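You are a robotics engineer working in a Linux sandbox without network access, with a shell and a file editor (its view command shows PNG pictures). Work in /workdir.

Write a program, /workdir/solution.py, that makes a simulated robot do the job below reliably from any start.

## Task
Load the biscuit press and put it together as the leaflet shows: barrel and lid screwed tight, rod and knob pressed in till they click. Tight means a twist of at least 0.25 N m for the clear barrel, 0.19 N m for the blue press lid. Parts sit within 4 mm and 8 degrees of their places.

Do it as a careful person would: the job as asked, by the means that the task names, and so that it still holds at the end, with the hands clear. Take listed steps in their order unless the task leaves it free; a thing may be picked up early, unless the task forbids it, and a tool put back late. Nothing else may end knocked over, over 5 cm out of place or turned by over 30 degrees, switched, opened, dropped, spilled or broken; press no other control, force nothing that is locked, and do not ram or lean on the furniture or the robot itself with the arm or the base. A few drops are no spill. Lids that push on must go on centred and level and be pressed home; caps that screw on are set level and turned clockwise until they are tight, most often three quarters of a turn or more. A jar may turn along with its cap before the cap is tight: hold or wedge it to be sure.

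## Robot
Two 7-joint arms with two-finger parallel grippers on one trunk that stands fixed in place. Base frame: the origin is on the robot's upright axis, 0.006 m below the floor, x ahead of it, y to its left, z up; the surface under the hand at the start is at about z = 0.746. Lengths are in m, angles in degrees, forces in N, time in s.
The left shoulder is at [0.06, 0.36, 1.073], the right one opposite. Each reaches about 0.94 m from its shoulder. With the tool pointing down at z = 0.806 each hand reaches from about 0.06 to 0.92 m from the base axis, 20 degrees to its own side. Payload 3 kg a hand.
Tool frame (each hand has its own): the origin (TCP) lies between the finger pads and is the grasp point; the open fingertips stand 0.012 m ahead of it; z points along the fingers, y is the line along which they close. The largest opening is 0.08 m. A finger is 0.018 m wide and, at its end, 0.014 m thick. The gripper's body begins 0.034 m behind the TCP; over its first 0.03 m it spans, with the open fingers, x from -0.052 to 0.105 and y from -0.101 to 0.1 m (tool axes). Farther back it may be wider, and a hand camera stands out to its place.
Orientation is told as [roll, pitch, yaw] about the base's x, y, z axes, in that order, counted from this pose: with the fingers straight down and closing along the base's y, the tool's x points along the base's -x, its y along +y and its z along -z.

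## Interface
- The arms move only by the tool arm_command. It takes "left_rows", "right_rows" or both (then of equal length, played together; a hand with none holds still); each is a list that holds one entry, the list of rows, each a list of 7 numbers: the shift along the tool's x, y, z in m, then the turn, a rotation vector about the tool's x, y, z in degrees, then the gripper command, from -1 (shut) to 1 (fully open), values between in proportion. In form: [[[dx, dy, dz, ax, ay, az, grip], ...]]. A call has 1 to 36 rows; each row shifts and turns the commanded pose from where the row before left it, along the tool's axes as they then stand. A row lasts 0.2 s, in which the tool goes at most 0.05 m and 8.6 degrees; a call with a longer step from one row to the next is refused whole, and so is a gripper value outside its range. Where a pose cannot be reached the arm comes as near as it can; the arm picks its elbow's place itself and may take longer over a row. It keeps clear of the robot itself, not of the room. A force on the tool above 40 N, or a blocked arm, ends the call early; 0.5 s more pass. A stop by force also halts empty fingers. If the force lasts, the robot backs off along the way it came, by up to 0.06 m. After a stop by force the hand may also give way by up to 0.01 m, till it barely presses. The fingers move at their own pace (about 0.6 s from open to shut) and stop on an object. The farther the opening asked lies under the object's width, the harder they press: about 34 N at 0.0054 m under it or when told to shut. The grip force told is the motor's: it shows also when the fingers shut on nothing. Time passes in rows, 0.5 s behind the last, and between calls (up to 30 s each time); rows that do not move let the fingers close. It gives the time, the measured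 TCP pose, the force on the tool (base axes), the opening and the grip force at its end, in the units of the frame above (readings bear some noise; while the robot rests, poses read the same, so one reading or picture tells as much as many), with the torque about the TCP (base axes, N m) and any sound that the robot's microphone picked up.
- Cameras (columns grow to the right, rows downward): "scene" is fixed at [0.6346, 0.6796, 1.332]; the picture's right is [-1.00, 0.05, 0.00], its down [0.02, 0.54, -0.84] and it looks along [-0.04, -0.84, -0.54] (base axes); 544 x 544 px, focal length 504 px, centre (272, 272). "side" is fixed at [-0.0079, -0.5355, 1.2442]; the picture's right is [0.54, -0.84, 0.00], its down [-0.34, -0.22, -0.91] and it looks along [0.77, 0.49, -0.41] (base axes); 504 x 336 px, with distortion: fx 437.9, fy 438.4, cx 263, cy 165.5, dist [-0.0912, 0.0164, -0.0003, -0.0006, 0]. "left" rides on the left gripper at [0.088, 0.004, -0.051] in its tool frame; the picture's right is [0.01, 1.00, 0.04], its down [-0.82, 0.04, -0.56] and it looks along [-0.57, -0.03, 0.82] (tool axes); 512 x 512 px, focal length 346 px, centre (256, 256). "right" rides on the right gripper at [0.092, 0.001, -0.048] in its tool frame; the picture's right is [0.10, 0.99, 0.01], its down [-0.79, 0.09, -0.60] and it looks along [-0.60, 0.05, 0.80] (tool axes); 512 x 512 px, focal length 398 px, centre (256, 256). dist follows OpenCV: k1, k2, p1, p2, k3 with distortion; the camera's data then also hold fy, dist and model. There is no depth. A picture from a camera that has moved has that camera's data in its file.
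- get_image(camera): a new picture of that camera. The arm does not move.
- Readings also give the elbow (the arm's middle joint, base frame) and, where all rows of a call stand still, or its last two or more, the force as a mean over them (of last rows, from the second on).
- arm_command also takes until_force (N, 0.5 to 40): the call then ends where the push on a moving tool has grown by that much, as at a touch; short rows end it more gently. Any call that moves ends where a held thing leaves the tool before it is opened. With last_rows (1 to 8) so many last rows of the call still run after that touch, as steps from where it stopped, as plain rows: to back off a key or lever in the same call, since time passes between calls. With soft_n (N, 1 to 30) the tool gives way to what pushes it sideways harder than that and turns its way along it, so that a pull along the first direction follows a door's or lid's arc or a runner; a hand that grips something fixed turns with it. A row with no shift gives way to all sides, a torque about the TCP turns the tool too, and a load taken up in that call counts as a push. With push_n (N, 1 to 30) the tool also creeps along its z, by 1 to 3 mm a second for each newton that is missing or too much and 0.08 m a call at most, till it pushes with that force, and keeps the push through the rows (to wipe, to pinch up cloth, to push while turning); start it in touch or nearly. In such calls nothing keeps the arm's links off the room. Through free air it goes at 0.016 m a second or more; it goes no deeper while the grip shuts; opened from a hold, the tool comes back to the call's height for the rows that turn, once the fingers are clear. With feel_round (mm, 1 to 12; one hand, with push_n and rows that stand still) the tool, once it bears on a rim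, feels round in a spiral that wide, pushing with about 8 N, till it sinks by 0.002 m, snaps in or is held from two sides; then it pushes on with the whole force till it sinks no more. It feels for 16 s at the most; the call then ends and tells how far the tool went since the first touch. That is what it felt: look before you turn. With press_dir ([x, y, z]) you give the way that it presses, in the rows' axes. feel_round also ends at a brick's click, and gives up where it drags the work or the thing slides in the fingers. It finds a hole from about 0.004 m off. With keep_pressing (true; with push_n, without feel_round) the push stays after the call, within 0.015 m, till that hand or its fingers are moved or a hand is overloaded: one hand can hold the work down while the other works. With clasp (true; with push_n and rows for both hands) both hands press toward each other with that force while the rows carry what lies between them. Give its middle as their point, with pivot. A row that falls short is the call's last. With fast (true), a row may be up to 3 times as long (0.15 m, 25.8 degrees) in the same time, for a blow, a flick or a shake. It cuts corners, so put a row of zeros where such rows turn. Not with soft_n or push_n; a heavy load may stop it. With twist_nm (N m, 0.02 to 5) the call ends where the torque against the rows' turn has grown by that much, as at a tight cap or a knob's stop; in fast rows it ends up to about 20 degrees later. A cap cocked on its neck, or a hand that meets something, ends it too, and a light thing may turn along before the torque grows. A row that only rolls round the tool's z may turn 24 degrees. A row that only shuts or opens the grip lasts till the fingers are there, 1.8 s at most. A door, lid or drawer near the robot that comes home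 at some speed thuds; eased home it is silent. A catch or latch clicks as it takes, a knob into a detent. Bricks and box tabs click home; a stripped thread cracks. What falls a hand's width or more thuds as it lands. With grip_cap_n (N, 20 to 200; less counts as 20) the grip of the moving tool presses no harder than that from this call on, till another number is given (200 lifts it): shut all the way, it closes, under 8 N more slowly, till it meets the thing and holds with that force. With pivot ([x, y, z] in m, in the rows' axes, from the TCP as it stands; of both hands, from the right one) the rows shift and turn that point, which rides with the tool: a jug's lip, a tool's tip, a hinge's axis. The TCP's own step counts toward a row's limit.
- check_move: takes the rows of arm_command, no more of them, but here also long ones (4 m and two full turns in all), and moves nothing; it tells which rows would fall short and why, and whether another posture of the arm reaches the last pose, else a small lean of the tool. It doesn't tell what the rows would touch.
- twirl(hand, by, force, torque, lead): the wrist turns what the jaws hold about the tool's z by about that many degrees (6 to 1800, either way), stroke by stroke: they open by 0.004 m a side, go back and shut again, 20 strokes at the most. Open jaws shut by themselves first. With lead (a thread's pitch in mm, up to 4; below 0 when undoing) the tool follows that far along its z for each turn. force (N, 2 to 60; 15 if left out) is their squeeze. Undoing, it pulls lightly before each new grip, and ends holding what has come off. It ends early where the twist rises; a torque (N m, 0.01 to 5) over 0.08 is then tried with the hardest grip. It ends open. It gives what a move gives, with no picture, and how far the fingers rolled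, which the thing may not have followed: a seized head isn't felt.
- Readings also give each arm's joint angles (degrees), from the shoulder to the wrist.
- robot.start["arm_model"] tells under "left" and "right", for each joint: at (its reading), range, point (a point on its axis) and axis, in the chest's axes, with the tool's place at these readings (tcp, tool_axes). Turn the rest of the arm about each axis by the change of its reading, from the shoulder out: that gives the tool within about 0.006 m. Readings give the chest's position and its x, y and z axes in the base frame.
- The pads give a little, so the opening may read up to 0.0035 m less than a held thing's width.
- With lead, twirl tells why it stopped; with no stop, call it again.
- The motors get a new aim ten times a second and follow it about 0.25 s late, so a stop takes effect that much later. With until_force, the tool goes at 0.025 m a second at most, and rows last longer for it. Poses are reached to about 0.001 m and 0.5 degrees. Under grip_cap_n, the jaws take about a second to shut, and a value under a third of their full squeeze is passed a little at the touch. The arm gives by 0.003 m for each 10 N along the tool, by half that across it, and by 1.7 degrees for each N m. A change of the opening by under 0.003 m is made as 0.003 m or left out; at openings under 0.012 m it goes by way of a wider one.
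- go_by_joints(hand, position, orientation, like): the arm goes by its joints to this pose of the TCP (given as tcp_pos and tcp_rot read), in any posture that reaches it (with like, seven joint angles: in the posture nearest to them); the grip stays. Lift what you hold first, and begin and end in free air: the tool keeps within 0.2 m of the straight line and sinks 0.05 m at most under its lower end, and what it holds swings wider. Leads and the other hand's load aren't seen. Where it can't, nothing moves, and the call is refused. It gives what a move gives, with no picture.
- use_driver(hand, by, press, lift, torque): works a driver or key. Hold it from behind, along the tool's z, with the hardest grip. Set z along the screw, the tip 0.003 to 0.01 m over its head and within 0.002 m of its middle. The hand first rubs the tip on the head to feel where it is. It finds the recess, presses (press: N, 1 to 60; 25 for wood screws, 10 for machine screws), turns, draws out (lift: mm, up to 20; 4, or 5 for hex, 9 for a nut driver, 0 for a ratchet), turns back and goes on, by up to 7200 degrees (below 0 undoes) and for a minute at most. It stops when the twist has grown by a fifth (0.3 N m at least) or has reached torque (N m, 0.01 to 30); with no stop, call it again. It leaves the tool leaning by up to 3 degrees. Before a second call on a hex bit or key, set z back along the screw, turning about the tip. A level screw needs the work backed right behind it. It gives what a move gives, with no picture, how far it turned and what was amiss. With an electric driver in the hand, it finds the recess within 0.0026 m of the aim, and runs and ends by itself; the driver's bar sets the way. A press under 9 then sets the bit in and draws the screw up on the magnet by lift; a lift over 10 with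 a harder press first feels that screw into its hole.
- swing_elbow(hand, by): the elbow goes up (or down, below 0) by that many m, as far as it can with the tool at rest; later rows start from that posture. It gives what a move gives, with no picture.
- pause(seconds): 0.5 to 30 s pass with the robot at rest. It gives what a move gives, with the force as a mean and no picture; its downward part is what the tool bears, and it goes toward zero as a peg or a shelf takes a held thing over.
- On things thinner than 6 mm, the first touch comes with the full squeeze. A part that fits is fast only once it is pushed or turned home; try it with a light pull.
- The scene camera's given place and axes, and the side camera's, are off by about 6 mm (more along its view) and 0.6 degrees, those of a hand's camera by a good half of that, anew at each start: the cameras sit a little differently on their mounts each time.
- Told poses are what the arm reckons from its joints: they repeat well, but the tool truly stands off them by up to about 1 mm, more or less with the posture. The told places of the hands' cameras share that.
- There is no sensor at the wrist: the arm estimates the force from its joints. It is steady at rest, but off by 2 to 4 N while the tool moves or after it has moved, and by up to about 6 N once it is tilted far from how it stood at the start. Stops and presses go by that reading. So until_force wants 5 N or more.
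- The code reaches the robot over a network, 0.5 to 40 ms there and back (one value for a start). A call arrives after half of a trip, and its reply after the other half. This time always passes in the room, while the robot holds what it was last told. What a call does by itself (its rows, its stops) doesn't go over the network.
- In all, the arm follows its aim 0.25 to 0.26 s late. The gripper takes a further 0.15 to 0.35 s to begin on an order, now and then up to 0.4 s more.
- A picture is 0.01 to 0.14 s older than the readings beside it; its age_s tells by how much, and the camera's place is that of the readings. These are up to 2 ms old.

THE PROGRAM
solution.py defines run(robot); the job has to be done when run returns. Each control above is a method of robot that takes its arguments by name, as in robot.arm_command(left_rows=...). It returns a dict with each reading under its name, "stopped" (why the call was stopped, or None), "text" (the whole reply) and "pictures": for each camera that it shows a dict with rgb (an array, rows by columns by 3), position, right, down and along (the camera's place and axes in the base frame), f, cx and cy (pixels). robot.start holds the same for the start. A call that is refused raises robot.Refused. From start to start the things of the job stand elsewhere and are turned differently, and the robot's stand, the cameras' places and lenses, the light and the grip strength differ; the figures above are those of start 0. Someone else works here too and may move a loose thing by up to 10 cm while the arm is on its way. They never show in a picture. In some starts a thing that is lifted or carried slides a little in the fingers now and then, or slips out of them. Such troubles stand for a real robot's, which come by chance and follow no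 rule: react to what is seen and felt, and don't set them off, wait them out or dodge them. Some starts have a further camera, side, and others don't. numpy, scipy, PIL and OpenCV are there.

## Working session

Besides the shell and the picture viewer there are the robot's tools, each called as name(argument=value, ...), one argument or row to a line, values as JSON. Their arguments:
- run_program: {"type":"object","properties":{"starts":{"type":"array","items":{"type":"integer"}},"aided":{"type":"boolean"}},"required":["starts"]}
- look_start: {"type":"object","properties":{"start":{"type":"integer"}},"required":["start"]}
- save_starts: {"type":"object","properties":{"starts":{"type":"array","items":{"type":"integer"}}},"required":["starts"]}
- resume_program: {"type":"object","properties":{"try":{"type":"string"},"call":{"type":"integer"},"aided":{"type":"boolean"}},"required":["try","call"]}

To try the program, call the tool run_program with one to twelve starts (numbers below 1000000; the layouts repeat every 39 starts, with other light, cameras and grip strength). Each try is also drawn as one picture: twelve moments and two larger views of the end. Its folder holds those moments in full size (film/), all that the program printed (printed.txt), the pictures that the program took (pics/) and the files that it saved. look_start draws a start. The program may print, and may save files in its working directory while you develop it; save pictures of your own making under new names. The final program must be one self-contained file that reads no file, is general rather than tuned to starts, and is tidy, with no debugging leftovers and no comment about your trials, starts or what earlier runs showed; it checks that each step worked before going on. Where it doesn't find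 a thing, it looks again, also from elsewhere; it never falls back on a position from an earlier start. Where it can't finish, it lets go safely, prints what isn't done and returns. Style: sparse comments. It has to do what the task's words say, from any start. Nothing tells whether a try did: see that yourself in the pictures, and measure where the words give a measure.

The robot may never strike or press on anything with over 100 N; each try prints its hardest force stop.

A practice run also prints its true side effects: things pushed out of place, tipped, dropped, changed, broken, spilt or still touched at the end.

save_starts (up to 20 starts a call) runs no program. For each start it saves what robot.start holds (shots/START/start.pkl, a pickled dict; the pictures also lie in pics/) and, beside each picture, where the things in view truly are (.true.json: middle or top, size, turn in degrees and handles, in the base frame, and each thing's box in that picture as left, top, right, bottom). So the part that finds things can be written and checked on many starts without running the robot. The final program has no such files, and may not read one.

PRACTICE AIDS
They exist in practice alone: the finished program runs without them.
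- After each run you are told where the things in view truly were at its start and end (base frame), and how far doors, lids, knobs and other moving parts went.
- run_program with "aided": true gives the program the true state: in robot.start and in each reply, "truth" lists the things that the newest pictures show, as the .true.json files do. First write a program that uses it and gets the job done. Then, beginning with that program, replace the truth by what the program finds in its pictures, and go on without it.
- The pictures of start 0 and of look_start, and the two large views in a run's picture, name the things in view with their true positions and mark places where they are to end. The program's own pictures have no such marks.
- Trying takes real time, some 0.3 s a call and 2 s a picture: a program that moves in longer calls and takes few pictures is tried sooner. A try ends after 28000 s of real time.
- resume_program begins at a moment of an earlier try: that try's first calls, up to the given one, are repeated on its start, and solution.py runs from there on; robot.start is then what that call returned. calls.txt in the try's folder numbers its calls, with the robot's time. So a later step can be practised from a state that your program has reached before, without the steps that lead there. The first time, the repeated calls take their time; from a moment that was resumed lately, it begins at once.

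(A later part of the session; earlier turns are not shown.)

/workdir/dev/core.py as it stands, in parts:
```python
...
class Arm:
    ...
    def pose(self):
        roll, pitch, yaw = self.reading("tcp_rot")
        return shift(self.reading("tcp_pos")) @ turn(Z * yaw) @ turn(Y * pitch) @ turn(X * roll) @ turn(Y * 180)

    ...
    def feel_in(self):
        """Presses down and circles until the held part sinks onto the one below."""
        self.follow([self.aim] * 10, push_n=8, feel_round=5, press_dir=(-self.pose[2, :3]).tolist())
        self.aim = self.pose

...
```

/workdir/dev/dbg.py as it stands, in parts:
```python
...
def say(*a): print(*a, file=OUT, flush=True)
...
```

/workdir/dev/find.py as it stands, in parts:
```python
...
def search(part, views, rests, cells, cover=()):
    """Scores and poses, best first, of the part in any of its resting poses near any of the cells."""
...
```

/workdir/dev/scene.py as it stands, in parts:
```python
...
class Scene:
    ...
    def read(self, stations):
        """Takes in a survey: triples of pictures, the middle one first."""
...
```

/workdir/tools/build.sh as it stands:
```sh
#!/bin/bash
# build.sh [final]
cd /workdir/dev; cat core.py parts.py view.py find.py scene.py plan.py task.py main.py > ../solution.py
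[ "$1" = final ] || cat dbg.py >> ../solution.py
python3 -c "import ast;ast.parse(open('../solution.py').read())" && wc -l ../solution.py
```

```bash
cd /workdir && sed -n 136,175p runs/070_start193/trace.txt | cut -c1-170; echo ...; sed -n 213,330p runs/070_start193/trace.txt | grep -v "fit fit_press" | cut -c1-150
```

```text
STEP 218 screw in the barrel
 > try_lid 218
  . 219 park/travel r 18 278 [415.6 -432.3 1086.3] [0 26 -0] F [-1 0 -0] Tz -0.17 -0.07 w 0.0 19.8  [3 -17 -12 132 -6 90 -6]
 > pick 219 barrel  
  . 220 go/travel r 18 283 [782.8 -23.3 832.7] [14 -8 21] F [-2 -2 0] Tz 0.07 -0.07 w 80.1 0.1  [18 60 8 63 10 50 -7]
  . 223 locate/circle_round r 6 286 [783.2 -23.3 832.1] [-8 -14 114] F [-2 -4 -2] Tz -0.04 -0.06 w 80.1 0.1  
  fit locate barrel [222, 225] moved [-2.8 -2.0 -0.6] rot -0.4 err [0.7 1.0 0.1] tilt 90 grow -1.4% score 0.43 0.45
  . 226 go/travel r 1 288 [795.2 -43.8 817.1] [-8 -15 113] F [-3 -2 -1] Tz 0.01 -0.16 w 63.0 0.1  [7 65 23 61 -7 50 -92]
  . 227 reach/trim r 11 290 [796.1 -42.5 766.1] [-8 -15 113] F [-2 -2 0] Tz 0.05 -0.15 w 63.0 0.0  
  . 228 grip/jaws r 1 292 [796.1 -42.5 766.2] [-8 -15 113] F [-2 -2 0] Tz 0.07 -0.16 w 46.8 27.5  
  . 229 pick/nudge r 3 293 [795.0 -42.5 795.9] [-8 -15 113] F [-2 -2 -4] Tz 0.04 -0.13 w 46.8 28.1  
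 > set_down 229 right 
  . 230 go/travel r 28 304 [456.4 99.1 853.7] [-0 75 113] F [-0 -2 -0] Tz 0.1 0.1 w 46.8 27.8  [66 61 -1 69 -49 109 -37]
  . 231 lower/trim r 17 308 [453.4 100.1 821.9] [0 75 113] F [0 -2 3] Tz -0.03 0.09 w 46.8 27.8  
  . 232 release/jaws r 1 309 [453.6 100.4 820.4] [0 75 113] F [-0 -0 0] Tz 0.08 0.09 w 60.9 0.1  
  . 233 release/nudge r 3 310 [453.9 101.1 860.6] [0 75 113] F [-1 -0 -1] Tz 0.02 0.1 w 60.9 0.0  
  . 234 park/travel r 21 315 [415.7 -432.2 1086.1] [0 26 -0] F [-1 -1 -1] Tz -0.14 -0.01 w 60.9 0.1  [25 -20 -31 132 -11 91 -0]
  . 235 JOINTS r 317 [25 -20 -31 132 -11 91 -0] [-5 -17 -4 132 -5 90 -7] 
  . 236 go/travel l 18 321 [455.2 95.8 889.3] [0 0 -120] F [-0 -1 1] Tz 0.05 -0.43 w 80.1 0.0  [10 6 23 142 -5 32 -83]
  . 239 look_over_press/circle_round l 6 324 [454.8 96.1 889.4] [0 -0 -30] F [-0 -0 -1] Tz -0.02 -0.43 w 80.1 0.1  
  fit fit_press barrel [238, 241] moved [-0.6 -1.6 0.0] rot 0.0 err [0.4 -1.3 -0.0](old) tilt 179  score 0.58 0.57
  . 242 park/travel l 12 328 [416.4 432.9 1091.6] [0 26 0] F [1 -1 -1] Tz 0.14 -0.2 w 80.1 0.1  [-3 -17 -6 131 -5 91 -7]
 > pick 242 lid  
 < pick 242 TROUBLE there is no room to take the lid
 > pick 242 lid  
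  . 243 go/travel r 18 333 [817.3 -183.7 872.0] [0 -0 75] F [-1 -2 -0] Tz -0.18 0.16 w 79.8 0.0  [7 57 10 59 -9 64 -58]
  . 246 locate/circle_round r 6 336 [817.4 -184.1 870.7] [0 -0 -15] F [-1 -2 -1] Tz -0.05 0.12 w 79.8 0.1  
  fit locate lid [245, 248] moved [4.0 -8.3 1.1] rot 0.0 err [4.6 -5.0 1.8](old) tilt 0 grow 0.6% score 0.23 0.20
  fit locate lid [245, 248] moved [-0.7 -4.4 -0.0] rot 0.0 err [-0.1 -1.1 0.7](old) tilt 0 grow -0.2% score 0.79 0.82
  . 249 go/travel r 3 338 [815.8 -188.1 789.5] [0 0 -15] F [-2 -2 -1] Tz -0.02 -0.03 w 72.9 0.2  [15 64 -4 59 4 57 26]
  . 250 reach/trim r 6 340 [816.1 -187.8 776.6] [0 0 -15] F [-1 -2 1] Tz -0.01 -0.04 w 72.9 0.1 !! {'stopped': 'stopped in row 5 (right hand):'} 
  . 251 reach/trim r 4 341 [816.0 -188.6 777.1] [-0 0 -15] F [-2 -2 1] Tz -0.05 -0.04 w 72.9 0.2 !! {'stopped': 'stopped in row 3 (right hand):'} 
  . 252 pick/reach r 1 341 [815.7 -187.9 787.0] [-0 -0 -15] F [-2 -1 -1] Tz -0.06 -0.08 w 72.9 0.0  
 < pick 252 TROUBLE something is in the fingers' way
 < try_lid 252 TROUBLE something is in the fingers' way
FAILED 252 screw in the barrel Trouble("something is in the fingers' way") ['fit_barrel', 'try_lid', 'take', 'pick', 'reach']
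  . 253 park/travel r 18 346 [415.9 -433.0 1085.5] [0 25 0] F [-1 -2 -1] Tz -0.11 0.07 w 72.9 0.0  [5 -17 -13 132 -6 90 -6]
 > survey 253
  . 254 survey/travel l 6 347 [498.7 363.7 1145.9] [0 -14 0] F [2 1 0] Tz 0.04 -0.12 w 80.1 0.0  [0 -30 -1 141 -1 54 0]
  . 257 survey/travel l 2 349 [544.5 363.1 1145.7] [0 -14 0] F [2 -1 1] Tz -0.01 -0.14 w 80.1 0.0  [1 -21 -1 134 -0 53 0]
...
STEP 361 screw in the barrel
 > try_lid 361
 > pick 361 barrel  
  . 362 go/travel l 12 441 [453.0 94.1 890.4] [-0 0 -90] F [2 -0 1] Tz -0.01 -0.09 w 80.1 0.1  [27 6 6 142 -2 32 -55]
  . 365 locate/circle_round l 6 444 [453.2 94.4 890.2] [-0 -0 0] F [1 0 -1] Tz -0.01 -0.16 w 80.1 0.0  
  fit locate barrel [364, 367] moved [0.0 0.1 -0.1] rot 0.0 err [0.4 -1.1 -0.1](old) tilt 179 grow 0.1% score 0.59 0.61
  . 368 go/travel l 1 446 [454.2 95.0 863.2] [0 0 0] F [2 -1 1] Tz -0.03 -0.15 w 63.0 0.0  [32 10 2 142 -0 28 34]
  . 369 reach/trim l 7 448 [454.1 94.6 829.8] [0 0 0] F [1 -2 2] Tz 0.1 -0.06 w 63.0 0.0  
  . 370 grip/jaws l 1 449 [454.2 94.7 829.7] [0 0 -0] F [1 -1 2] Tz 0.12 -0.05 w 47.1 27.8  
  . 371 pick/nudge l 3 450 [454.1 94.7 859.7] [0 0 -0] F [0 0 -2] Tz 0.0 -0.07 w 47.1 28.4  
 > set_down 371 left 
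  . 372 go/travel l 16 455 [408.5 -71.8 860.0] [-0 0 -0] F [1 -0 -0] Tz -0.04 -0.26 w 47.1 27.9  [46 20 5 126 -3 34 53]
  . 373 lower/trim l 17 460 [408.8 -71.9 829.6] [-0 0 -0] F [1 -0 2] Tz 0.11 -0.25 w 47.1 27.8 !! {'stopped': 'stopped in row 17 (left hand):'} 
  . 374 lower/nudge l 3 461 [408.9 -72.0 829.6] [0 0 -0] F [-1 2 9] Tz 0.11 -0.24 w 47.1 27.4  
  . 375 lower/nudge l 1 461 [408.9 -71.9 829.6] [-0 0 -0] F [1 -0 2] Tz 0.12 -0.24 w 47.1 28.1  
  . 376 release/jaws l 1 462 [408.9 -71.9 829.6] [-0 0 -0] F [1 -0 2] Tz 0.12 -0.24 w 60.9 0.1  
  . 377 release/nudge l 3 464 [408.3 -72.4 869.6] [-0 0 -0] F [-1 0 -2] Tz 0.02 -0.24 w 60.9 0.1  
  . 378 park/travel l 18 468 [415.5 433.2 1093.7] [0 26 0] F [0 -1 -2] Tz 0.02 -0.38 w 60.9 0.0  [20 -19 -26 131 -10 92 -2]
  . 379 go/travel r 18 472 [408.3 -71.5 890.0] [-0 0 120] F [-2 -2 -1] Tz -0.06 0.05 w 79.8 0.1  [44 3 -4 147 -0 31 -80]
  . 382 look_over_press/circle_round r 6 475 [409.4 -71.5 889.7] [-0 0 30] F [-1 -3 0] Tz 0.01 0.08 w 79.8 0.0  
  . 385 JOINTS l 477 [20 -19 -26 131 -10 92 -1] [-5 -17 -4 131 -5 91 -7] 
  . 386 park/travel r 12 480 [415.2 -433.4 1084.1] [0 26 0] F [-1 -1 -2] Tz -0.25 0.03 w 79.8 0.0  [25 -20 -31 132 -11 91 -0]
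  . 387 JOINTS r 482 [25 -20 -31 132 -11 91 -0] [-5 -17 -4 132 -5 90 -8] 
 > pick 387 lid  
  . 388 go/travel r 18 487 [803.5 -86.3 802.0] [-43 -0 30] F [-1 -0 0] Tz 0.03 0.2 w 79.8 0.1  [28 71 0 50 -48 67 21]
  . 391 locate/circle_round r 6 490 [803.4 -86.6 802.2] [0 43 120] F [-2 0 0] Tz -0.03 0.16 w 79.8 0.1  
  fit locate lid [390, 393] moved [-1.3 1.8 -1.1] rot 0.0 err [-0.7 -0.2 -0.5](old) tilt 0 grow -1.2% score 0.30 0.31
  fit locate lid [390, 393] moved [-0.8 1.4 0.3] rot 0.0 err [-0.2 -0.6 0.9](old) tilt 0 grow 0.2% score 0.82 0.80
  . 394 go/travel r 1 493 [816.8 -111.4 791.6] [0 43 120] F [-2 -0 1] Tz 0.13 -0.03 w 72.9 0.0  [24 73 6 48 -54 68 -69]
  . 395 reach/trim r 7 495 [817.9 -111.5 758.7] [0 43 120] F [-1 -3 -0] Tz 0.24 0.02 w 72.9 0.1  
  . 396 grip/jaws r 1 496 [818.0 -111.0 759.7] [0 43 120] F [-1 -3 2] Tz 0.18 0.01 w 57.6 28.2  
  . 397 pick/nudge r 3 497 [817.5 -111.2 789.0] [0 43 120] F [-2 -1 -2] Tz 0.13 0.0 w 57.6 28.1  
  . 398 go/travel r 36 509 [449.3 -76.6 929.2] [17 41 -72] F [-2 -1 -3] Tz -0.11 0.04 w 57.6 28.1  [-13 -1 44 147 87 33 34]
  . 399 go/travel r 6 511 [408.3 -72.7 889.4] [-0 43 -106] F [-1 -3 -1] Tz 0.03 -0.15 w 57.6 28.3  [-9 2 47 150 109 24 40]
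  . 400 go/travel l 20 516 [507.1 -6.9 930.3] [0 -22 -145] F [1 0 -0] Tz 0.1 0.1 oz 889.1 w 80.1 0.0  [20 20 15 114 18 56 -122]
  . 403 go/travel l 6 519 [448.8 40.0 930.5] [-0 -22 -108] F [2 -2 -0] Tz -0.05 0.08 oz 888.9 w 80.1 0.0  [20 4 16 139 35 36 -100]
  . 406 go/travel l 6 522 [371.7 41.3 931.2] [0 -22 -70] F [3 -0 -2] Tz -0.08 -0.05 oz 889.0 w 80.1 0.0  [26 -8 24 156 45 14 -62]
   side 402 [0.0 -0.8 -0.4] 0.55
   side 405 [-0.0 -0.6 -0.2] 0.53
   side 408 [0.0 -0.8 -0.3] 0.53
  . 409 gripping/squeeze r 2 524 [408.6 -72.7 889.0] [-0 43 -106] F [-2 -3 -1] Tz -0.06 -0.05 w 57.6 27.7  
  . 410 gripping/squeeze r 2 525 [408.6 -72.7 889.0] [-0 43 -106] F [-2 -3 -1] Tz -0.04 -0.05 w 57.6 28.1  
  . 411 gripping/squeeze r 2 526 [408.6 -72.7 889.0] [-0 43 -106] F [-2 -3 -1] Tz -0.04 -0.03 w 57.6 28.4  
  fit refined barrel [402, 405, 408] moved [-0.0 -0.1 -0.1] rot 0.0 err [1.9 -1.7 -0.1](old) tilt 180  score 0.57 0.58
  fit sight lid [402, 405, 408] moved [-0.8 -0.2 -0.3] rot 0.5 err [38.7 -404.9 -141.1](old) tilt 0  score 0.73 0.72
  SIGHT lid shift [0.3 0.5 0.2] turn [-0.1 0.6 -0.1]
  . 414 park/travel l 13 534 [413.7 433.0 1091.2] [0 25 0] F [0 -1 0] Tz 0.0 0.03 oz 889.1 w 80.1 0.1  [-16 -17 6 132 -3 90 -10]
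  . 415 go/travel r 6 536 [410.2 -75.1 890.1] [0 42 -68] F [-1 -1 -2] Tz -0.26 0.01 w 57.6 28.0  [-12 7 41 145 62 43 44]
  . 416 go/travel l 18 540 [410.1 20.5 813.3] [-2 88 88] F [2 2 -0] Tz 0.26 -0.16 oz 890.2 w 80.1 0.0  [-3 39 22 138 104 73 2]
   side 418 [0.0 -1.1 -0.8] 0.52
  . 419 try_lid/steadied l 3 542 [409.1 -29.7 811.0] [-4 88 86] F [-0 2 0] Tz 0.33 -0.17 oz 890.2 w 80.1 0.0  
  . 420 reach/trim l 8 544 [409.5 -68.4 810.4] [-5 88 85] F [1 2 -2] Tz 0.3 -0.13 oz 890.2 w 80.1 0.0  
  . 421 grip/jaws l 1 546 [409.6 -68.3 810.4] [2 88 92] F [0 2 -2] Tz 0.42 -0.14 oz 890.2 w 46.2 27.6  
  . 422 try_lid/trim r 3 547 [416.3 -74.6 867.7] [0 42 -68] F [-2 -1 -3] Tz -0.17 0.4 oz 810.4 w 57.6 28.2  
  . 423 lower/trim r 8 549 [416.6 -74.8 860.4] [-0 43 -68] F [-2 -1 -1] Tz -0.19 0.37 oz 810.4 w 57.6 28.5 !! {'stopped': 'stopped in row 6 (right han
  . 424 lower/nudge r 3 550 [416.7 -74.9 860.2] [-0 43 -68] F [-3 -2 9] Tz -0.28 0.41 oz 810.4 w 57.6 27.8  
  . 425 lower/nudge r 1 550 [416.7 -75.0 860.3] [-0 43 -68] F [-1 -2 -1] Tz -0.23 0.32 oz 810.4 w 57.6 27.6  
  . 426 try_lid/nudge r 1 551 [416.5 -75.3 865.5] [-0 42 -68] F [-2 -2 -3] Tz -0.3 0.32 oz 810.4 w 57.6 28.0  
  . 427 try_lid/trim r 1 552 [410.6 -75.2 865.0] [-0 42 -68] F [-0 -2 -2] Tz -0.14 0.31 oz 810.4 w 57.6 28.4  
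  . 428 lower/trim r 11 553 [410.3 -75.0 860.4] [-0 42 -68] F [-1 -2 -0] Tz -0.06 0.31 oz 810.4 w 57.6 27.9 !! {'stopped': 'stopped in row 5 (right ha
  . 429 lower/nudge r 3 554 [410.4 -74.8 860.2] [-0 43 -68] F [-2 -2 9] Tz -0.01 0.27 oz 810.4 w 57.6 27.8  
  . 430 lower/nudge r 1 555 [410.5 -74.8 860.4] [-0 42 -68] F [-1 -1 -1] Tz -0.04 0.3 oz 810.4 w 57.6 27.9  
  . 431 try_lid/feel_in r 10 562 [410.5 -77.1 854.5] [2 44 -68] F [-1 -2 1] Tz -0.13 0.14 oz 810.3 w 57.6 28.1 !! {'stopped': 'stopped in row 10 (righ
  . 432 try_lid/unscrew r 5 564 [410.8 -77.1 869.2] [2 44 -68] F [-1 -4 -1] Tz 0.01 0.16 oz 810.3 w 57.6 27.5  
  . 433 unscrew/nudge r 6 566 [410.6 -76.9 898.9] [2 44 -68] F [-2 -2 -3] Tz -0.34 0.17 oz 810.3 w 57.6 28.5  
  . 434 steadied/jaws l 1 567 [409.3 -68.4 810.3] [-3 88 87] F [1 2 -4] Tz 0.17 -0.33 oz 898.8 w 80.1 0.0  
  . 435 try_lid/steadied l 5 568 [409.5 21.3 814.3] [-3 88 86] F [-1 -0 -2] Tz 0.5 -0.32 oz 898.8 w 80.1 0.1  
 > set_down 435 right 
  . 436 go/travel r 35 576 [818.5 -111.3 788.8] [-0 42 120] F [-1 -3 -1] Tz 0.31 0.27 w 57.6 27.6  [21 74 11 46 -58 69 -69]
  . 437 lower/trim r 16 580 [818.9 -111.3 764.2] [-0 42 120] F [-2 -2 -0] Tz 0.26 0.26 w 57.6 28.3 !! {'stopped': 'stopped in row 16 (right hand)'} 
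  . 438 lower/nudge r 3 581 [819.3 -111.1 764.2] [-0 42 120] F [-2 -4 4] Tz 0.29 0.28 w 57.6 27.8  
  . 439 lower/nudge r 1 582 [818.8 -111.8 764.2] [0 42 120] F [-2 -2 -0] Tz 0.23 0.27 w 57.6 28.2  
  . 440 release/jaws r 1 583 [818.8 -111.8 764.1] [0 42 120] F [-2 -2 -1] Tz 0.22 0.27 w 71.7 0.0  
  . 441 release/nudge r 3 584 [818.5 -111.6 804.7] [0 42 120] F [-3 0 -1] Tz 0.13 0.26 w 71.7 0.0  
  . 442 park/travel l 18 589 [415.7 433.5 1092.4] [0 25 0] F [1 -1 -2] Tz 0.12 0.33 w 80.1 0.1  [-16 -17 6 131 -3 91 -10]
  . 443 park/travel r 18 594 [416.1 -431.2 1084.1] [-0 26 -0] F [-0 -2 -1] Tz -0.19 -0.09 w 71.7 0.1  [-11 -16 2 132 -4 90 -8]
 > pick 443 barrel  
  . 444 go/travel r 12 598 [410.0 -72.7 890.2] [0 0 90] F [-2 -2 -1] Tz -0.05 0.02 w 79.5 0.1  [16 3 23 146 -2 31 -49]
  . 447 locate/circle_round r 6 601 [409.1 -72.7 890.5] [-0 -0 -0] F [-1 -1 0] Tz 0.15 -0.01 w 79.5 0.1  
  fit locate barrel [446, 449] moved [-1.4 1.1 -0.2] rot 0.0 err [0.5 -0.6 -0.3] tilt 180 grow 0.5% score 0.58 0.60
  . 450 go/travel r 1 603 [408.4 -71.2 862.5] [0 -0 -0] F [-1 -2 0] Tz -0.01 -0.06 w 63.6 0.2  [20 7 19 147 -5 26 44]
  . 451 reach/trim r 7 605 [409.1 -71.5 829.7] [0 -0 0] F [-1 -1 2] Tz -0.03 -0.03 w 63.6 0.1  
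  . 452 grip/jaws r 1 607 [409.0 -71.5 829.7] [0 -0 0] F [-1 -1 2] Tz 0.04 -0.04 w 46.8 28.3  
  . 453 pick/nudge r 3 608 [408.5 -71.5 860.4] [-0 0 0] F [-1 -1 -0] Tz -0.02 -0.04 w 46.8 27.9  
  . 454 go/travel r 15 611 [481.2 -1.3 885.0] [-0 -1 75] F [-2 -2 -1] Tz -0.04 -0.04 w 46.8 27.9  [14 18 26 127 -13 36 -26]
  . 455 go/travel l 18 616 [633.7 101.4 887.7] [0 -22 -145] F [-1 -1 -0] Tz 0.0 0.0 oz 884.8 w 80.1 0.0  [-1 36 24 98 4 61 -127]
  . 458 go/travel l 6 619 [540.6 172.7 886.9] [0 -21 -108] F [1 0 1] Tz 0.08 0.01 oz 884.5 w 80.1 0.0  [-9 14 26 133 26 38 -112]
  . 461 go/travel l 24 628 [441.7 113.4 879.5] [-0 -15 -70] F [-0 0 -0] Tz -0.01 -0.11 oz 884.8 w 80.1 0.0  [-14 4 47 152 25 14 -61]
   side 457 [0.0 -1.0 -0.6] 0.69
   side 460 [0.0 -0.8 -1.7] 0.61
   side 463 [-0.0 -0.9 -0.4] 0.66
  . 464 gripping/squeeze r 2 630 [481.2 -0.6 884.6] [-0 -0 75] F [0 -2 -0] Tz -0.05 -0.02 w 46.8 27.8  
  . 465 gripping/squeeze r 2 630 [481.2 -0.6 884.6] [-0 -0 75] F [0 -2 -0] Tz -0.05 -0.02 w 46.8 27.2  
  . 466 gripping/squeeze r 2 631 [481.2 -0.6 884.6] [-0 -0 75] F [0 -2 -0] Tz -0.05 -0.02 w 46.8 27.9  
  fit refined foot [457, 460, 463] moved [-0.0 -0.1 -0.1] rot 0.0 err [1.7 -1.1 0.2] tilt 0  score 0.69 0.67
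  fit sight barrel [457, 460, 463] moved [0.6 0.1 0.5] rot 0.3 err [1.8 -1.5 0.1] tilt 180  score 0.56 0.50
  SIGHT barrel shift [-1.0 -0.5 0.1] turn [0.3 0.1 -0.0] relerr [-0.5 1.2 -0.5] blind [0.6 1.7 -0.6] tilt 180
  . 469 park/travel l 12 644 [415.3 432.0 1092.0] [0 25 0] F [0 -1 0] Tz 0.09 -0.11 oz 884.7 w 80.1 0.0  [-48 -21 35 131 5 91 -18]
  . 470 JOINTS l 646 [-48 -21 35 131 5 91 -18] [-5 -17 -4 131 -4 91 -7] 
  . 471 insert/trim r 3 647 [481.7 0.4 863.1] [0 -0 75] F [-0 -2 -0] Tz -0.12 0.11 w 46.8 27.4  
  . 472 insert/trim r 1 648 [481.8 0.3 859.4] [0 -0 75] F [-0 -2 -1] Tz -0.03 0.11 w 46.8 28.2  
 > sink 472 right  
  . 473 sink/trim r 1 649 [482.1 0.5 857.8] [0 -0 75] F [-1 -2 -1] Tz -0.02 0.11 w 46.8 27.7  
  . 474 lower/trim r 6 650 [482.1 0.3 854.9] [0 -0 75] F [-0 -2 0] Tz -0.04 0.09 w 46.8 27.7 !! {'stopped': 'stopped in row 4 (right hand):'} 
  . 475 lower/nudge r 3 651 [481.9 0.5 854.9] [0 -0 75] F [-1 -4 7] Tz -0.03 0.1 w 46.8 27.7  
  . 476 lower/nudge r 1 652 [481.9 0.5 854.9] [0 -0 75] F [-0 -2 0] Tz -0.03 0.1 w 46.8 27.7  
  . 477 sink/nudge r 1 653 [482.1 0.4 859.6] [0 -0 75] F [-0 -2 -2] Tz -0.07 0.11 w 46.8 28.0  
  . 478 sink/trim r 1 653 [482.0 -0.3 858.5] [0 -0 75] F [-1 -2 -1] Tz -0.14 0.11 w 46.8 27.6  
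  . 479 lower/trim r 6 655 [481.7 -0.1 854.9] [0 -0 75] F [0 -1 -0] Tz -0.11 0.14 w 46.8 27.6 !! {'stopped': 'stopped in row 4 (right hand):'} 
  . 480 lower/nudge r 3 656 [481.7 0.1 854.9] [0 -0 75] F [-2 -2 6] Tz -0.12 0.13 w 46.8 27.9  
  . 481 lower/nudge r 1 656 [481.7 -0.0 854.9] [0 -0 75] F [-0 -1 -0] Tz -0.1 0.14 w 46.8 28.3  
  . 482 sink/nudge r 1 657 [481.6 -0.3 859.7] [0 -0 75] F [1 -1 -2] Tz -0.1 0.15 w 46.8 28.0  
  . 483 sink/trim r 1 658 [480.6 0.1 858.6] [-0 -0 75] F [1 -1 -2] Tz 0.0 0.14 w 46.8 27.9  
  . 484 lower/trim r 6 659 [481.1 1.2 854.7] [0 -0 75] F [0 0 -2] Tz 0.07 0.14 w 46.8 27.4 !! {'stopped': 'stopped in row 4 (right hand):'} 
  . 485 lower/nudge r 3 660 [481.2 1.3 854.7] [0 -0 75] F [-1 -2 5] Tz 0.09 0.14 w 46.8 28.0  
```

```bash
cd /workdir && cat dev/dbg.py | cut -c1-220
```

```text
import pickle, traceback, time, os, json
T = {}; TRIALS = []; LOG = []; FITS = []; STATES = {}; N = [0]; OUT = open('trace.txt', 'w')
def say(*a): print(*a, file=OUT, flush=True)
def _f(v, k=1000, d=1): return '[' + ' '.join(f'{x * k:.{d}f}' for x in np.ravel(v)) + ']'
class Spy:
    def __init__(s, robot):
        s.r = robot; s.start = s.take(robot.start); s.Refused = robot.Refused; s.resumed = s.start.get('t', 9) > 1
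        if s.resumed: s.start = pickle.load(open('/workdir/runs/%s/log.pkl' % open('/workdir/resume.txt').read().split()[0], 'rb'))[3]
    def take(s, r):
        for t in r.get('truth', []):
            n = t['name'].split()[-1] if t['name'] != 'chilled dough log' else 'dough'; t['call'] = N[0]; T[n] = t
        return r
    def get_image(s, **a): N[0] += 1; return s.take(s.r.get_image(**a))
    def go_by_joints(s, **a): 
        h = a['hand']; was = _f(JOB.rig.reply[h + '_joint angles'], 1, 0)
        try: l = s.take(s.r.go_by_joints(**a))
        except s.Refused as e: say('  . JOINTS refused', was, e); raise
        N[0] += 1; say('  .', N[0], 'JOINTS', h[0], round(l['t']), was, _f(l[h + '_joint angles'], 1, 0), l['stopped'] or ''); return l
    def arm_command(s, **a):
        N[0] += 1; l = s.take(s.r.arm_command(**a)); h = 'left' if 'left_rows' in a else 'right'; o = 'right' if h == 'left' else 'left'
        ex = {k[:60]: str(v)[:(30 if 'changed by as much' in str(v) else 75 if k == 'stopped' else 160)] for k, v in l.items() if not k.startswith(('stops so far', 'hardest press', 'stopped in', 'left_', 'right_', 'chest
        who = [f.name for f in traceback.extract_stack() if f.name not in ('play', 'follow', 'move', 'command', 'arm_command', 'w', '<lambda>', '__enter__', '__exit__')][-2:]
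        if who[-1] == 'view': return l
        say('  .', N[0], '/'.join(who), h[0], len(a[h + '_rows'][0]), round(l['t']), _f(l[h + '_tcp_pos']), _f(l[h + '_tcp_rot'], 1, 0), 'F', _f(l[h + '_force'], 1, 0), 'Tz', l[h + '_torque'][2], l[o + '_torque'][2], *([
        return l
_view = Arm.view
def view(a):
    v = _view(a); v.n = N[0]; v.side = a.side
    if len(LOG) > 160: os.makedirs('more', exist_ok=True); cv2.imwrite(f'more/{N[0]}.png', v.image[..., ::-1].astype(np.uint8))
    LOG.append(dict(n=N[0], cam=(v.told.copy(), v.focal, v.centre), side=a.side, other=(a.other.pose, a.other.width), tool=v.tool, width=v.width, error=a.mount_error.copy(), k=Part.scale, table=JOB.scene.table, load={p.n
                    poses={p.name: p.pose.copy() for p in JOB.scene.placed()}, press=[p.name for p in JOB.press], T={n: t for n, t in T.items() if n in SHAPES}))
    return v
Arm.view = view
_fit = fit
def fit(group, views, freedom, *a, **k):
    r = _fit(group, views, freedom, *a, **k); who = [f.name for f in traceback.extract_stack() if f.name[0] != '<' and f.name != 'fit_either_way'][-2]; p = group[-1]; c = (r.motion @ p.pose)[:3, 3]; A = k.get('axes', np.
    if not views or who in ('spot', 'sharpen') or who == 'fitted' and traceback.extract_stack()[-3].name == '<lambda>': return r
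    who = who.replace('fitted', 'calibrate')
    if who == 'locate' and p.bar and r.score < 0.35: return r
    FITS.append(dict(who=who, group={q.name: q.pose.copy() for q in group}, views=[v.n for v in views], freedom=freedom, cover={q.name: q.pose.copy() for q in k.get('cover', ())}, result=tuple(r)))
    t = T.get(p.name)
    if who == 'fit_press' and len(views) == 1 and 'axes' in k: say('   side', views[0].n, _f((c - p.centre) @ A), '%.2f' % r.score); return r
    say('  fit', who, p.name, [v.n for v in views][-3:], 'moved', _f((c - p.centre) @ A), 'rot %.1f' % sum(between(np.eye(4), r.motion)[1] @ A), ('err %s%s tilt %s' % (_f((c - t['centre']) @ A), '' if t['call'] >= views[
    return r
def snapshot(name):
    S = JOB.scene
    STATES[N[0]] = dict(name=name, k=Part.scale, table=S.table, clutter=S.clutter, bare=S.bare, press=[p.name for p in S.press], clicks=JOB.rig.clicks,
        rev=S.parts['barrel'].reversible, parts={n: (None if p.pose is None else p.pose.copy(), p.stand) for n, p in S.parts.items()}, reply={k: v for k, v in JOB.rig.reply.items() if k not in ('pictures', 'truth')},
        arms=[dict(aim=a.aim.copy(), opening=a.opening, mount_error=a.mount_error.copy(), mount_slack=a.mount_slack, eye=a.eye, pitch=a.pitch, load={p.name: g for p, g in a.load.items()}) for a in JOB.arms])
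def restore(job, st):
    S = job.scene; Part.scale, S.table, S.clutter, S.bare = st['k'], st['table'], st['clutter'], st['bare']; S.press[:] = [S.parts[n] for n in st['press']]
    for n, (pose, stand) in st['parts'].items(): S.parts[n].pose, S.parts[n].stand = pose, stand
    S.parts['barrel'].reversible = st.get('rev', True)
    for a, d in zip(job.arms, st['arms']): a.__dict__.update(d); a.load = {S.parts[n]: g for n, g in d['load'].items()}
def wrap(cls, name):
    f = getattr(cls, name)
    def w(s, *a, **k):
        say(' >', name, N[0], *[getattr(x, 'name', None) or getattr(x, 'side', None) or (x if isinstance(x, str) else '') for x in a])
        try: return f(s, *a, **k)
        except Trouble as e: say(' <', name, N[0], 'TROUBLE', e); raise
    setattr(cls, name, w)
for _n in 'survey pick set_down screw try_lid sink click tighten_lid tighten_barrel'.split(): wrap(Job, _n)
_cand = Scene.candidates
def candidates(s, *a): s.found = _cand(s, *a); return s.found
Scene.candidates = candidates
_spot = Scene.spot
def spot(s, part, views, lost=()):
    r = _spot(s, part, views, lost); t = T.get(part.name); f = sorted(s.found, key=lambda x: -x[0]); b = f[0]
    rival = next((x[0] for x in f if x[2] is not None and np.linalg.norm(x[2][:3, 3] - b[2][:3, 3]) > 0.03), 0) if b[2] is not None else 0
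    say('   spot', part.name, r and _f(part.centre, d=0), r and 'z%.1f' % part.pose[2, 2], part.stand, 'score %.2f rival %.2f' % (b[0], rival), *(['err', _f(part.centre - t['centre'], d=0) if r else t['centre'], 'tilt', 
    return r
Scene.spot = spot
_update = Scene.update
def update(s, views):
    say('   presence', *['%s %.2f' % (p.name, s.presence(p, p.pose, views)) + ('/%.0f' % (1e3 * np.linalg.norm(p.centre - T[p.name]['centre'])) if p.name in T else '') for p in s.placed() if p not in s.press[1:]])
    _update(s, views)
    if s.press and 'foot' in T: say('   press err', _f(s.press[0].centre - T['foot']['centre']), 'score %.2f' % agreement([(p, p.pose) for p in s.press if p.name in ('foot', 'lid')], views, np.zeros((1, 3)))[0])
Scene.update = update
_sight = Job.sight
def sight(s, arm, mate, views):
    (p, g), = arm.load.items(); _sight(s, arm, mate, views); h = arm.load[p]; A = turn(Z * (heading(arm.pose[:3, 1]) - 90))[:3, :3]
    d = between(np.eye(4), h @ np.linalg.inv(g))[1]; msg = ['  SIGHT', p.name, 'shift', _f(((arm.pose @ h)[:3, 3] - (arm.pose @ g)[:3, 3]) @ A), 'turn', _f(d, 1, 1)]
    if p.name in T and mate.name in T and min(T[p.name]['call'], T[mate.name]['call']) >= views[0].n:
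        true = np.array(T[p.name]['centre']) - T[mate.name]['centre']
        msg += ['relerr', _f(((arm.pose @ h)[:3, 3] - mate.centre - true) @ A), 'blind', _f(((arm.pose @ g)[:3, 3] - mate.centre - true) @ A), 'tilt', T[p.name].get('tilt')]
    say(*msg)
Job.sight = sight
_init = Job.__init__; _steps = Job.steps
def init(s, r):
    global JOB; JOB = s; _init(s, r)
def steps(s):
    def one(name, step):
        def w():
            snapshot(name); say('STEP', N[0], name)
            try: step()
            except Exception as e:
                snapshot(name); say('FAILED', N[0], name, repr(e)[:200], [f.name for f in traceback.extract_tb(e.__traceback__) if f.name not in ('w', '<lambda>', '__enter__')]); raise
        return name, w
    out = [one(*x) for x in _steps(s)]
    if s.rig.robot.resumed:
        d, n = open('/workdir/resume.txt').read().split()[:2]; N[0] = int(n); sts = pickle.load(open(f'/workdir/runs/{d}/log.pkl', 'rb'))[2]; st = sts[max(k for k in sts if k <= N[0])]; restore(s, st); s.rig.reply = st['
        if 'exec' in open('/workdir/resume.txt').read():
            s.rig.reply = s.rig.robot.r.start
            for a in s.arms: a.aim = a.pose
            exec(open('/workdir/exp.py').read(), globals(), dict(s=s)); return []
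        out = out[[x[0] for x in out].index(st['name']) - ('back' in open('/workdir/resume.txt').read()):]
        if 'only' in open('/workdir/resume.txt').read(): out = out[:int(open('/workdir/resume.txt').read().split('only')[1].split()[0])]
        if 'enrol' in open('/workdir/resume.txt').read():
            p = s.parts[open('/workdir/resume.txt').read().split('enrol')[1].split()[0]]; p.pose = np.eye(4); s.enrol(p)
        if 'recover' in open('/workdir/resume.txt').read(): s.free_hands(); s.survey()
    return out
Job.__init__ = init; Job.steps = steps
_run = run
def run(robot):
    try:
        _run(Spy(robot))
        if T: JOB.rig.robot.get_image(camera='scene')
    except Exception: say('CRASH', traceback.format_exc()); print('CRASH')
    say('END t %.0f k %.4f table %.4f cpu %.0f' % (JOB.rig.reply['t'], Part.scale, JOB.scene.table or 0, time.process_time()))
    if 'foot' in T: say('SEAT', *[f"{n} {_f(np.array(T[n]['centre']) - [*T['foot']['centre'][:2], JOB.seat(p)], d=0)}{T[n].get('tilt') or ''}" for n, p in JOB.parts.items() if n in T and p in JOB.press])
    pickle.dump((LOG, FITS, STATES, {k: v for k, v in JOB.rig.robot.start.items() if k != 'truth'}), open('log.pkl', 'wb'))
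```

```bash
cd /workdir && cat > /tmp/lidstat.py <<'E'
import re,glob
for f in sorted(glob.glob('runs/0[5-7]*_start*/trace.txt')):
    L=open(f).read().split('\n')
    k=re.search(r'END t \d+ k ([\d.]+)','\n'.join(L)); k=float(k.group(1)) if k else 1
    for i,l in enumerate(L):
        if 'try_lid/unscrew' in l and 'unscrew' not in L[i-1]:
            j=max(j for j in range(i) if 'grip/jaws' in L[j])
            seq=L[j+1:i]
            def pos(l): return [float(x) for x in re.search(r'\[([-\d. ]+)\]',l).group(1).split()]
            def rot(l): return re.findall(r'\[([-\d. ]+)\]',l)[1]
            n=[q for q,s in enumerate(seq) if 'try_lid/nudge' in s]
            if not n: continue
            rim=pos(seq[n[0]-1])[2]
            felt='feel_in' in seq[-1]
            tilt=[re.search(r'tilt (\S+)',s).group(1) for s in L[:i] if 'barrel' in s and 'tilt' in s]
            pre=pos(seq[-2]) if felt else pos(seq[-1]); e=pos(seq[-1])
            print(f[5:17],'k%.2f'%k,'tilt',tilt[-1] if tilt else None,'first %.1f'%(rim-pre[2]), 'felt %.1f dxy %.1f %.1f rot %s'%(rim-e[2],e[0]-pre[0],e[1]-pre[1],rot(seq[-1])) if felt else '')
E
python3 /tmp/lidstat.py; grep -n "^431" -A1 runs/070_start193/calls.txt | cut -c1-600
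```

```text
060_start165 k1.06 tilt 0 first 0.1 felt 3.3 dxy -1.5 -0.3 rot -0 43 -68
062_start172 k1.01 tilt 180 first -0.3 felt 10.2 dxy -2.4 -0.6 rot 0 42 -68
062_start173 k1.05 tilt 0 first 4.7 felt 4.5 dxy 0.7 2.3 rot -1 43 55
062_start174 k1.05 tilt 0 first 4.5 felt 4.7 dxy 0.5 0.1 rot 0 42 -67
062_start175 k1.03 tilt 180 first 10.8 
062_start176 k1.03 tilt 0 first 4.9 felt 4.5 dxy -0.8 -4.7 rot 1 43 -68
062_start178 k0.98 tilt 0 first 0.2 felt 4.2 dxy -2.0 4.5 rot -0 44 69
062_start179 k0.94 tilt 0 first 0.2 felt 3.7 dxy -1.9 -1.2 rot -0 43 68
063_start180 k1.06 tilt 180 first 10.9 
063_start181 k0.93 tilt 0 first -0.1 felt 3.7 dxy 1.8 0.5 rot 1 43 68
063_start182 k0.93 tilt 180 first 9.4 
063_start183 k0.96 tilt 0 first 0.0 felt 4.0 dxy 3.4 -3.1 rot -2 43 -68
063_start184 k0.91 tilt 0 first 2.8 felt 2.6 dxy -0.5 -4.5 rot 1 44 -67
063_start185 k1.05 tilt 180 first 10.8 
063_start186 k0.93 tilt 0 first 3.4 felt 3.2 dxy 2.6 1.4 rot -1 43 -68
063_start187 k1.01 tilt 180 first 10.6 
063_start188 k1.08 tilt 0 first 1.4 felt 3.7 dxy 1.8 -1.1 rot 0 44 -68
063_start188 k1.08 tilt 180 first 11.2 
063_start188 k1.08 tilt 180 first 0.3 felt 11.2 dxy 1.4 -1.1 rot -1 44 -69
063_start189 k1.07 tilt 180 first 11.1 
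069_start180 k1.06 tilt None first 10.8 
070_start184 k0.92 tilt 0 first 2.7 felt 2.5 dxy 3.0 1.7 rot -1 43 -70
070_start190 k0.93 tilt 0 first 3.0 felt 3.0 dxy 1.5 -1.3 rot -0 43 -67
070_start191 k0.99 tilt 180 first 10.2 
070_start192 k0.96 tilt 0 first 4.5 felt 4.5 dxy 0.2 -0.4 rot 1 42 -67
070_start193 k1.01 tilt 180 first -0.1 felt 5.8 dxy 0.0 -2.3 rot 2 44 -68
070_start194 k0.92 tilt 0 first 4.7 felt 4.9 dxy 1.8 1.0 rot 0 43 69
070_start195 k1.02 tilt 180 first 10.1 
070_start196 k1.06 tilt 180 first 10.8 
070_start197 k0.96 tilt 180 first 0.3 felt 10.1 dxy 0.4 2.2 rot 1 43 68
070_start198 k1.02 tilt 0 first 0.5 felt 3.4 dxy -4.0 1.0 rot -2 43 67
431:431 562.4 s arm_command
432-432 563.9 s arm_command
```

```bash
cd /workdir && grep -h "feel_in" runs/070_start19[3478]/trace.txt runs/063_start18[13]/trace.txt | cut -c100-600; grep -nE "STEP|FAILED|spot|presence" runs/070_start197/trace.txt | cut -c1-200 | tail -50
```

```text
w 57.6 28.1 !! {'stopped': 'stopped in row 10 (right hand): it sank and bears again, or is held from tw', 'the right tool went since the first touch': '[0.0001, -0.0025, -0.0058]'} 
2.9 26.1 !! {'the left tool went since the first touch': '[0.0018, 0.0013, 0.0003]'} 
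54.8 31.0 !! {'stopped': 'stopped in row 10 (left hand): it sank and bears again, or is held from two', 'the left tool went since the first touch': '[0.0007, 0.0024, -0.0095]'} 
w 54.1 37.0 !! {'the left tool went since the first touch': '[-0.0041, 0.0013, -0.0031]'} 
52.3 40.7 !! {'the left tool went since the first touch': '[0.0013, 0.0005, -0.0038]'} 
4 w 55.0 22.9 !! {'the right tool went since the first touch': '[0.0034, -0.0032, -0.0038]'} 
1:STEP 0 look over the table
40:   spot lid [525 -10 754] z1.0 0 score 0.48 rival 0.16 err [-3 -2 3] tilt 0
41:   spot dough [608 -120 780] z1.0 0 score 0.71 rival 0.16 err [1 -6 3] tilt 0
42:   spot disc [598 162 771] z1.0 31 score 0.72 rival 0.30 err [-2 2 1] tilt 0
43:   spot piston [510 -232 752] z1.0 0 score 0.62 rival 0.34 err [1 -5 -0] tilt 0
44:   spot knob [560 -70 747] z1.0 0 score 0.59 rival 0.00 err [0 -3 -1] tilt 0
45:   spot collar [833 -245 746] z1.0 0 score 0.58 rival 0.23 err [1 -5 -1] tilt 0
46:   spot foot [750 -155 750] z1.0 0 score 0.66 rival 0.20 err [4 -4 -0] tilt 0
47:   spot handle [868 -140 745] z1.0 0 score 0.39 rival 0.28 err [-0 -3 -1] tilt 0
48:   spot rod [570 100 786] z1.0 4 score 0.77 rival 0.41 err [0 2 -0] tilt 0
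49:   spot barrel [655 18 761] z0.0 0 score 0.42 rival 0.23 err [-2 -3 -0] tilt 90
50:STEP 109 stand the foot
90:STEP 168 lay in the star disc
133:STEP 215 screw in the barrel
370:STEP 462 load the dough
422:STEP 516 put in the piston
467:STEP 562 click in the rod
535:STEP 632 screw on the lid
669:STEP 769 slip on the collar
713:STEP 815 slip on the handle
729:FAILED 816 slip on the handle Trouble('the handle cannot be taken') ['add', 'insert', 'take']
767:   presence foot 0.57/2 handle 0.59/2 knob 0.69/2
768:   spot handle [868 -135 747] z1.0 0 score 0.25 rival 0.25 err [-0 2 1] tilt 0
770:STEP 924 slip on the handle
785:FAILED 924 slip on the handle Trouble('the handle cannot be taken') ['add', 'insert', 'take']
825:   presence foot 0.54/2 handle 0.59/2 knob 0.65/2
826:   spot handle [860 -160 749] z0.0 0 score 0.26 rival 0.24 err [-8 -23 3] tilt 0
828:STEP 1034 slip on the handle
837:FAILED 1044 slip on the handle Trouble("something is in the fingers' way") ['add', 'insert', 'take', 'pick', 'reach']
876:   presence foot 0.65/2 handle 0.29/24 knob 0.70/2
877:   spot handle [860 -168 747] z1.0 0 score 0.25 rival 0.21 err [-9 -30 1] tilt 0
879:STEP 1153 slip on the handle
894:FAILED 1153 slip on the handle Trouble('the handle cannot be taken') ['add', 'insert', 'take']
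933:   presence foot 0.55/2 handle 0.31/32 knob 0.70/2
934:   spot handle [893 -612 749] z0.0 0 score 0.24 rival 0.24 err [24 -476 3] tilt 0
936:STEP 1262 slip on the handle
955:FAILED 1268 slip on the handle Trouble('the handle cannot be taken') ['add', 'insert', 'take']
997:   presence foot 0.53/2 handle 0.34/483 knob 0.65/2
998:   spot handle [878 -608 749] z0.0 0 score 0.34 rival 0.26 err [9 -471 3] tilt 0
1000:STEP 1380 slip on the handle
1009:FAILED 1386 slip on the handle Trouble('the handle is not where it was seen') ['add', 'insert', 'take', 'pick', 'locate']
```

```bash
cd /workdir && cp -r dev dev_bak12 && grep -h "feel_in" runs/06[23]*/trace.txt runs/070*/trace.txt | grep -c "it sank"; cat > exp.py <<'E'
for a in s.arms: a.opening = 0
arm = s.arms[1]
say('Z', arm.pose[2,3])
arm.feel_in()
say('Z', arm.pose[2,3], s.rig.reply['text'][:600])
E
echo "070_start193 431 exec" > resume.txt; bash tools/build.sh; sed -n 713,730p runs/070_start197/trace.txt | cut -c1-150
```

```text
4
2108 ../solution.py
STEP 815 slip on the handle
  . 816 park/travel r 13 1288 [421.1 -434.8 1089.1] [0 22 -0] F [-0 2 -2] Tz 0.02 0.03 w 79.5 0.1  [-27 -19 16 133 0 86 -13]
 > pick 816 handle  
 < pick 816 TROUBLE there is no room to take the handle
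 > pick 816 handle  
 < pick 816 TROUBLE there is no room to take the handle
 > pick 816 handle  
 < pick 816 TROUBLE there is no room to take the handle
 > pick 816 handle  
 < pick 816 TROUBLE there is no room to take the handle
 > pick 816 handle  
 < pick 816 TROUBLE there is no room to take the handle
 > pick 816 handle  
 < pick 816 TROUBLE there is no room to take the handle
 > pick 816 handle  
 < pick 816 TROUBLE there is no room to take the handle
FAILED 816 slip on the handle Trouble('the handle cannot be taken') ['add', 'insert', 'take']
 > survey 816
```

resume_program(
  try="070_start193",
  call=431,
  aided=true,
)

```text
start 193: the program ran to its end; ended at 587 s after 4 calls; force stops 0; side effects: pr barrel is still touched; pr lid is still touched; picture: runs/071_start193/film.png
truly, at the start (base frame, m): press foot middle [0.608, -0.391, 0.751], turned -20.0 degrees; star disc middle [0.595, -0.051, 0.771], turned -88.0 degrees; chilled dough log middle [0.669, -0.253, 0.779], turned -105.0 degrees; white piston middle [0.534, -0.482, 0.752], turned 149.0 degrees; red dosing collar middle [0.629, -0.289, 0.747], turned 55.0 degrees; black cross handle middle [0.774, -0.281, 0.746], turned -8.0 degrees; clear barrel middle [0.783, -0.013, 0.762], turned 111.0 degrees; piston rod middle [0.597, -0.123, 0.789], turned 163.0 degrees; blue press lid middle [0.816, -0.187, 0.751], turned -59.0 degrees; blue end knob middle [0.59, -0.257, 0.748], turned -134.0 degrees; red lollipop middle [0.742, 0.099, 0.778], turned -144.0 degrees; parts holder middle [0.594, -0.082, 0.754], turned -86.0 degrees; biscuit fence middle [0.723, 0.158, 0.763], turned -144.0 degrees; biscuit tree middle [0.799, 0.141, 0.779], turned -144.0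 degrees; biscuit rack middle [0.78, 0.163, 0.747], turned -144.0 degrees; biscuit fence middle [0.802, 0.216, 0.763], turned -144.0 degrees
truly, at the end (base frame, m): press foot middle [0.48, 0.0, 0.751], turned -20.0 degrees; star disc middle [0.48, 0.001, 0.752], turned 31.0 degrees; chilled dough log middle [0.669, -0.253, 0.779], turned -105.0 degrees; white piston middle [0.534, -0.482, 0.752], turned 149.0 degrees; red dosing collar middle [0.629, -0.289, 0.747], turned 55.0 degrees; black cross handle middle [0.774, -0.281, 0.746], turned -8.0 degrees; clear barrel middle [0.409, -0.066, 0.794], turned 106.0 degrees; piston rod middle [0.597, -0.123, 0.789], turned 163.0 degrees; blue press lid middle [0.414, -0.433, 1.073], turned -176.0 degrees; blue end knob middle [0.59, -0.257, 0.748], turned -134.0 degrees; parts holder middle [0.594, -0.082, 0.754], turned -86.0 degrees; red lollipop middle [0.742, 0.099, 0.778], turned -144.0 degrees; biscuit fence middle [0.723, 0.158, 0.763], turned -144.0 degrees; biscuit rack middle [0.78, 0.163, 0.747], turned -144.0 degrees; biscuit tree middle [0.799, 0.141, 0.779], turned -144.0 degrees
```

```bash
cd /workdir && head -5 runs/071_start193/trace.txt | cut -c1-900
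```

```text
Z 0.8544
  . 432 <module>/feel_in r 10 580 [405.1 -76.8 849.8] [2 43 -70] F [8 -2 6] Tz -0.28 0.35 oz 810.6 w 57.6 27.6 !! {'the right tool went since the first touch': '[-0.0053, 0.0003, -0.0044]'} 
Z 0.8498 t: 579.5
left_tcp_pos: [0.4062, -0.0706, 0.8106]
left_tcp_rot: [-24.9, 87.6, 65.0]
```

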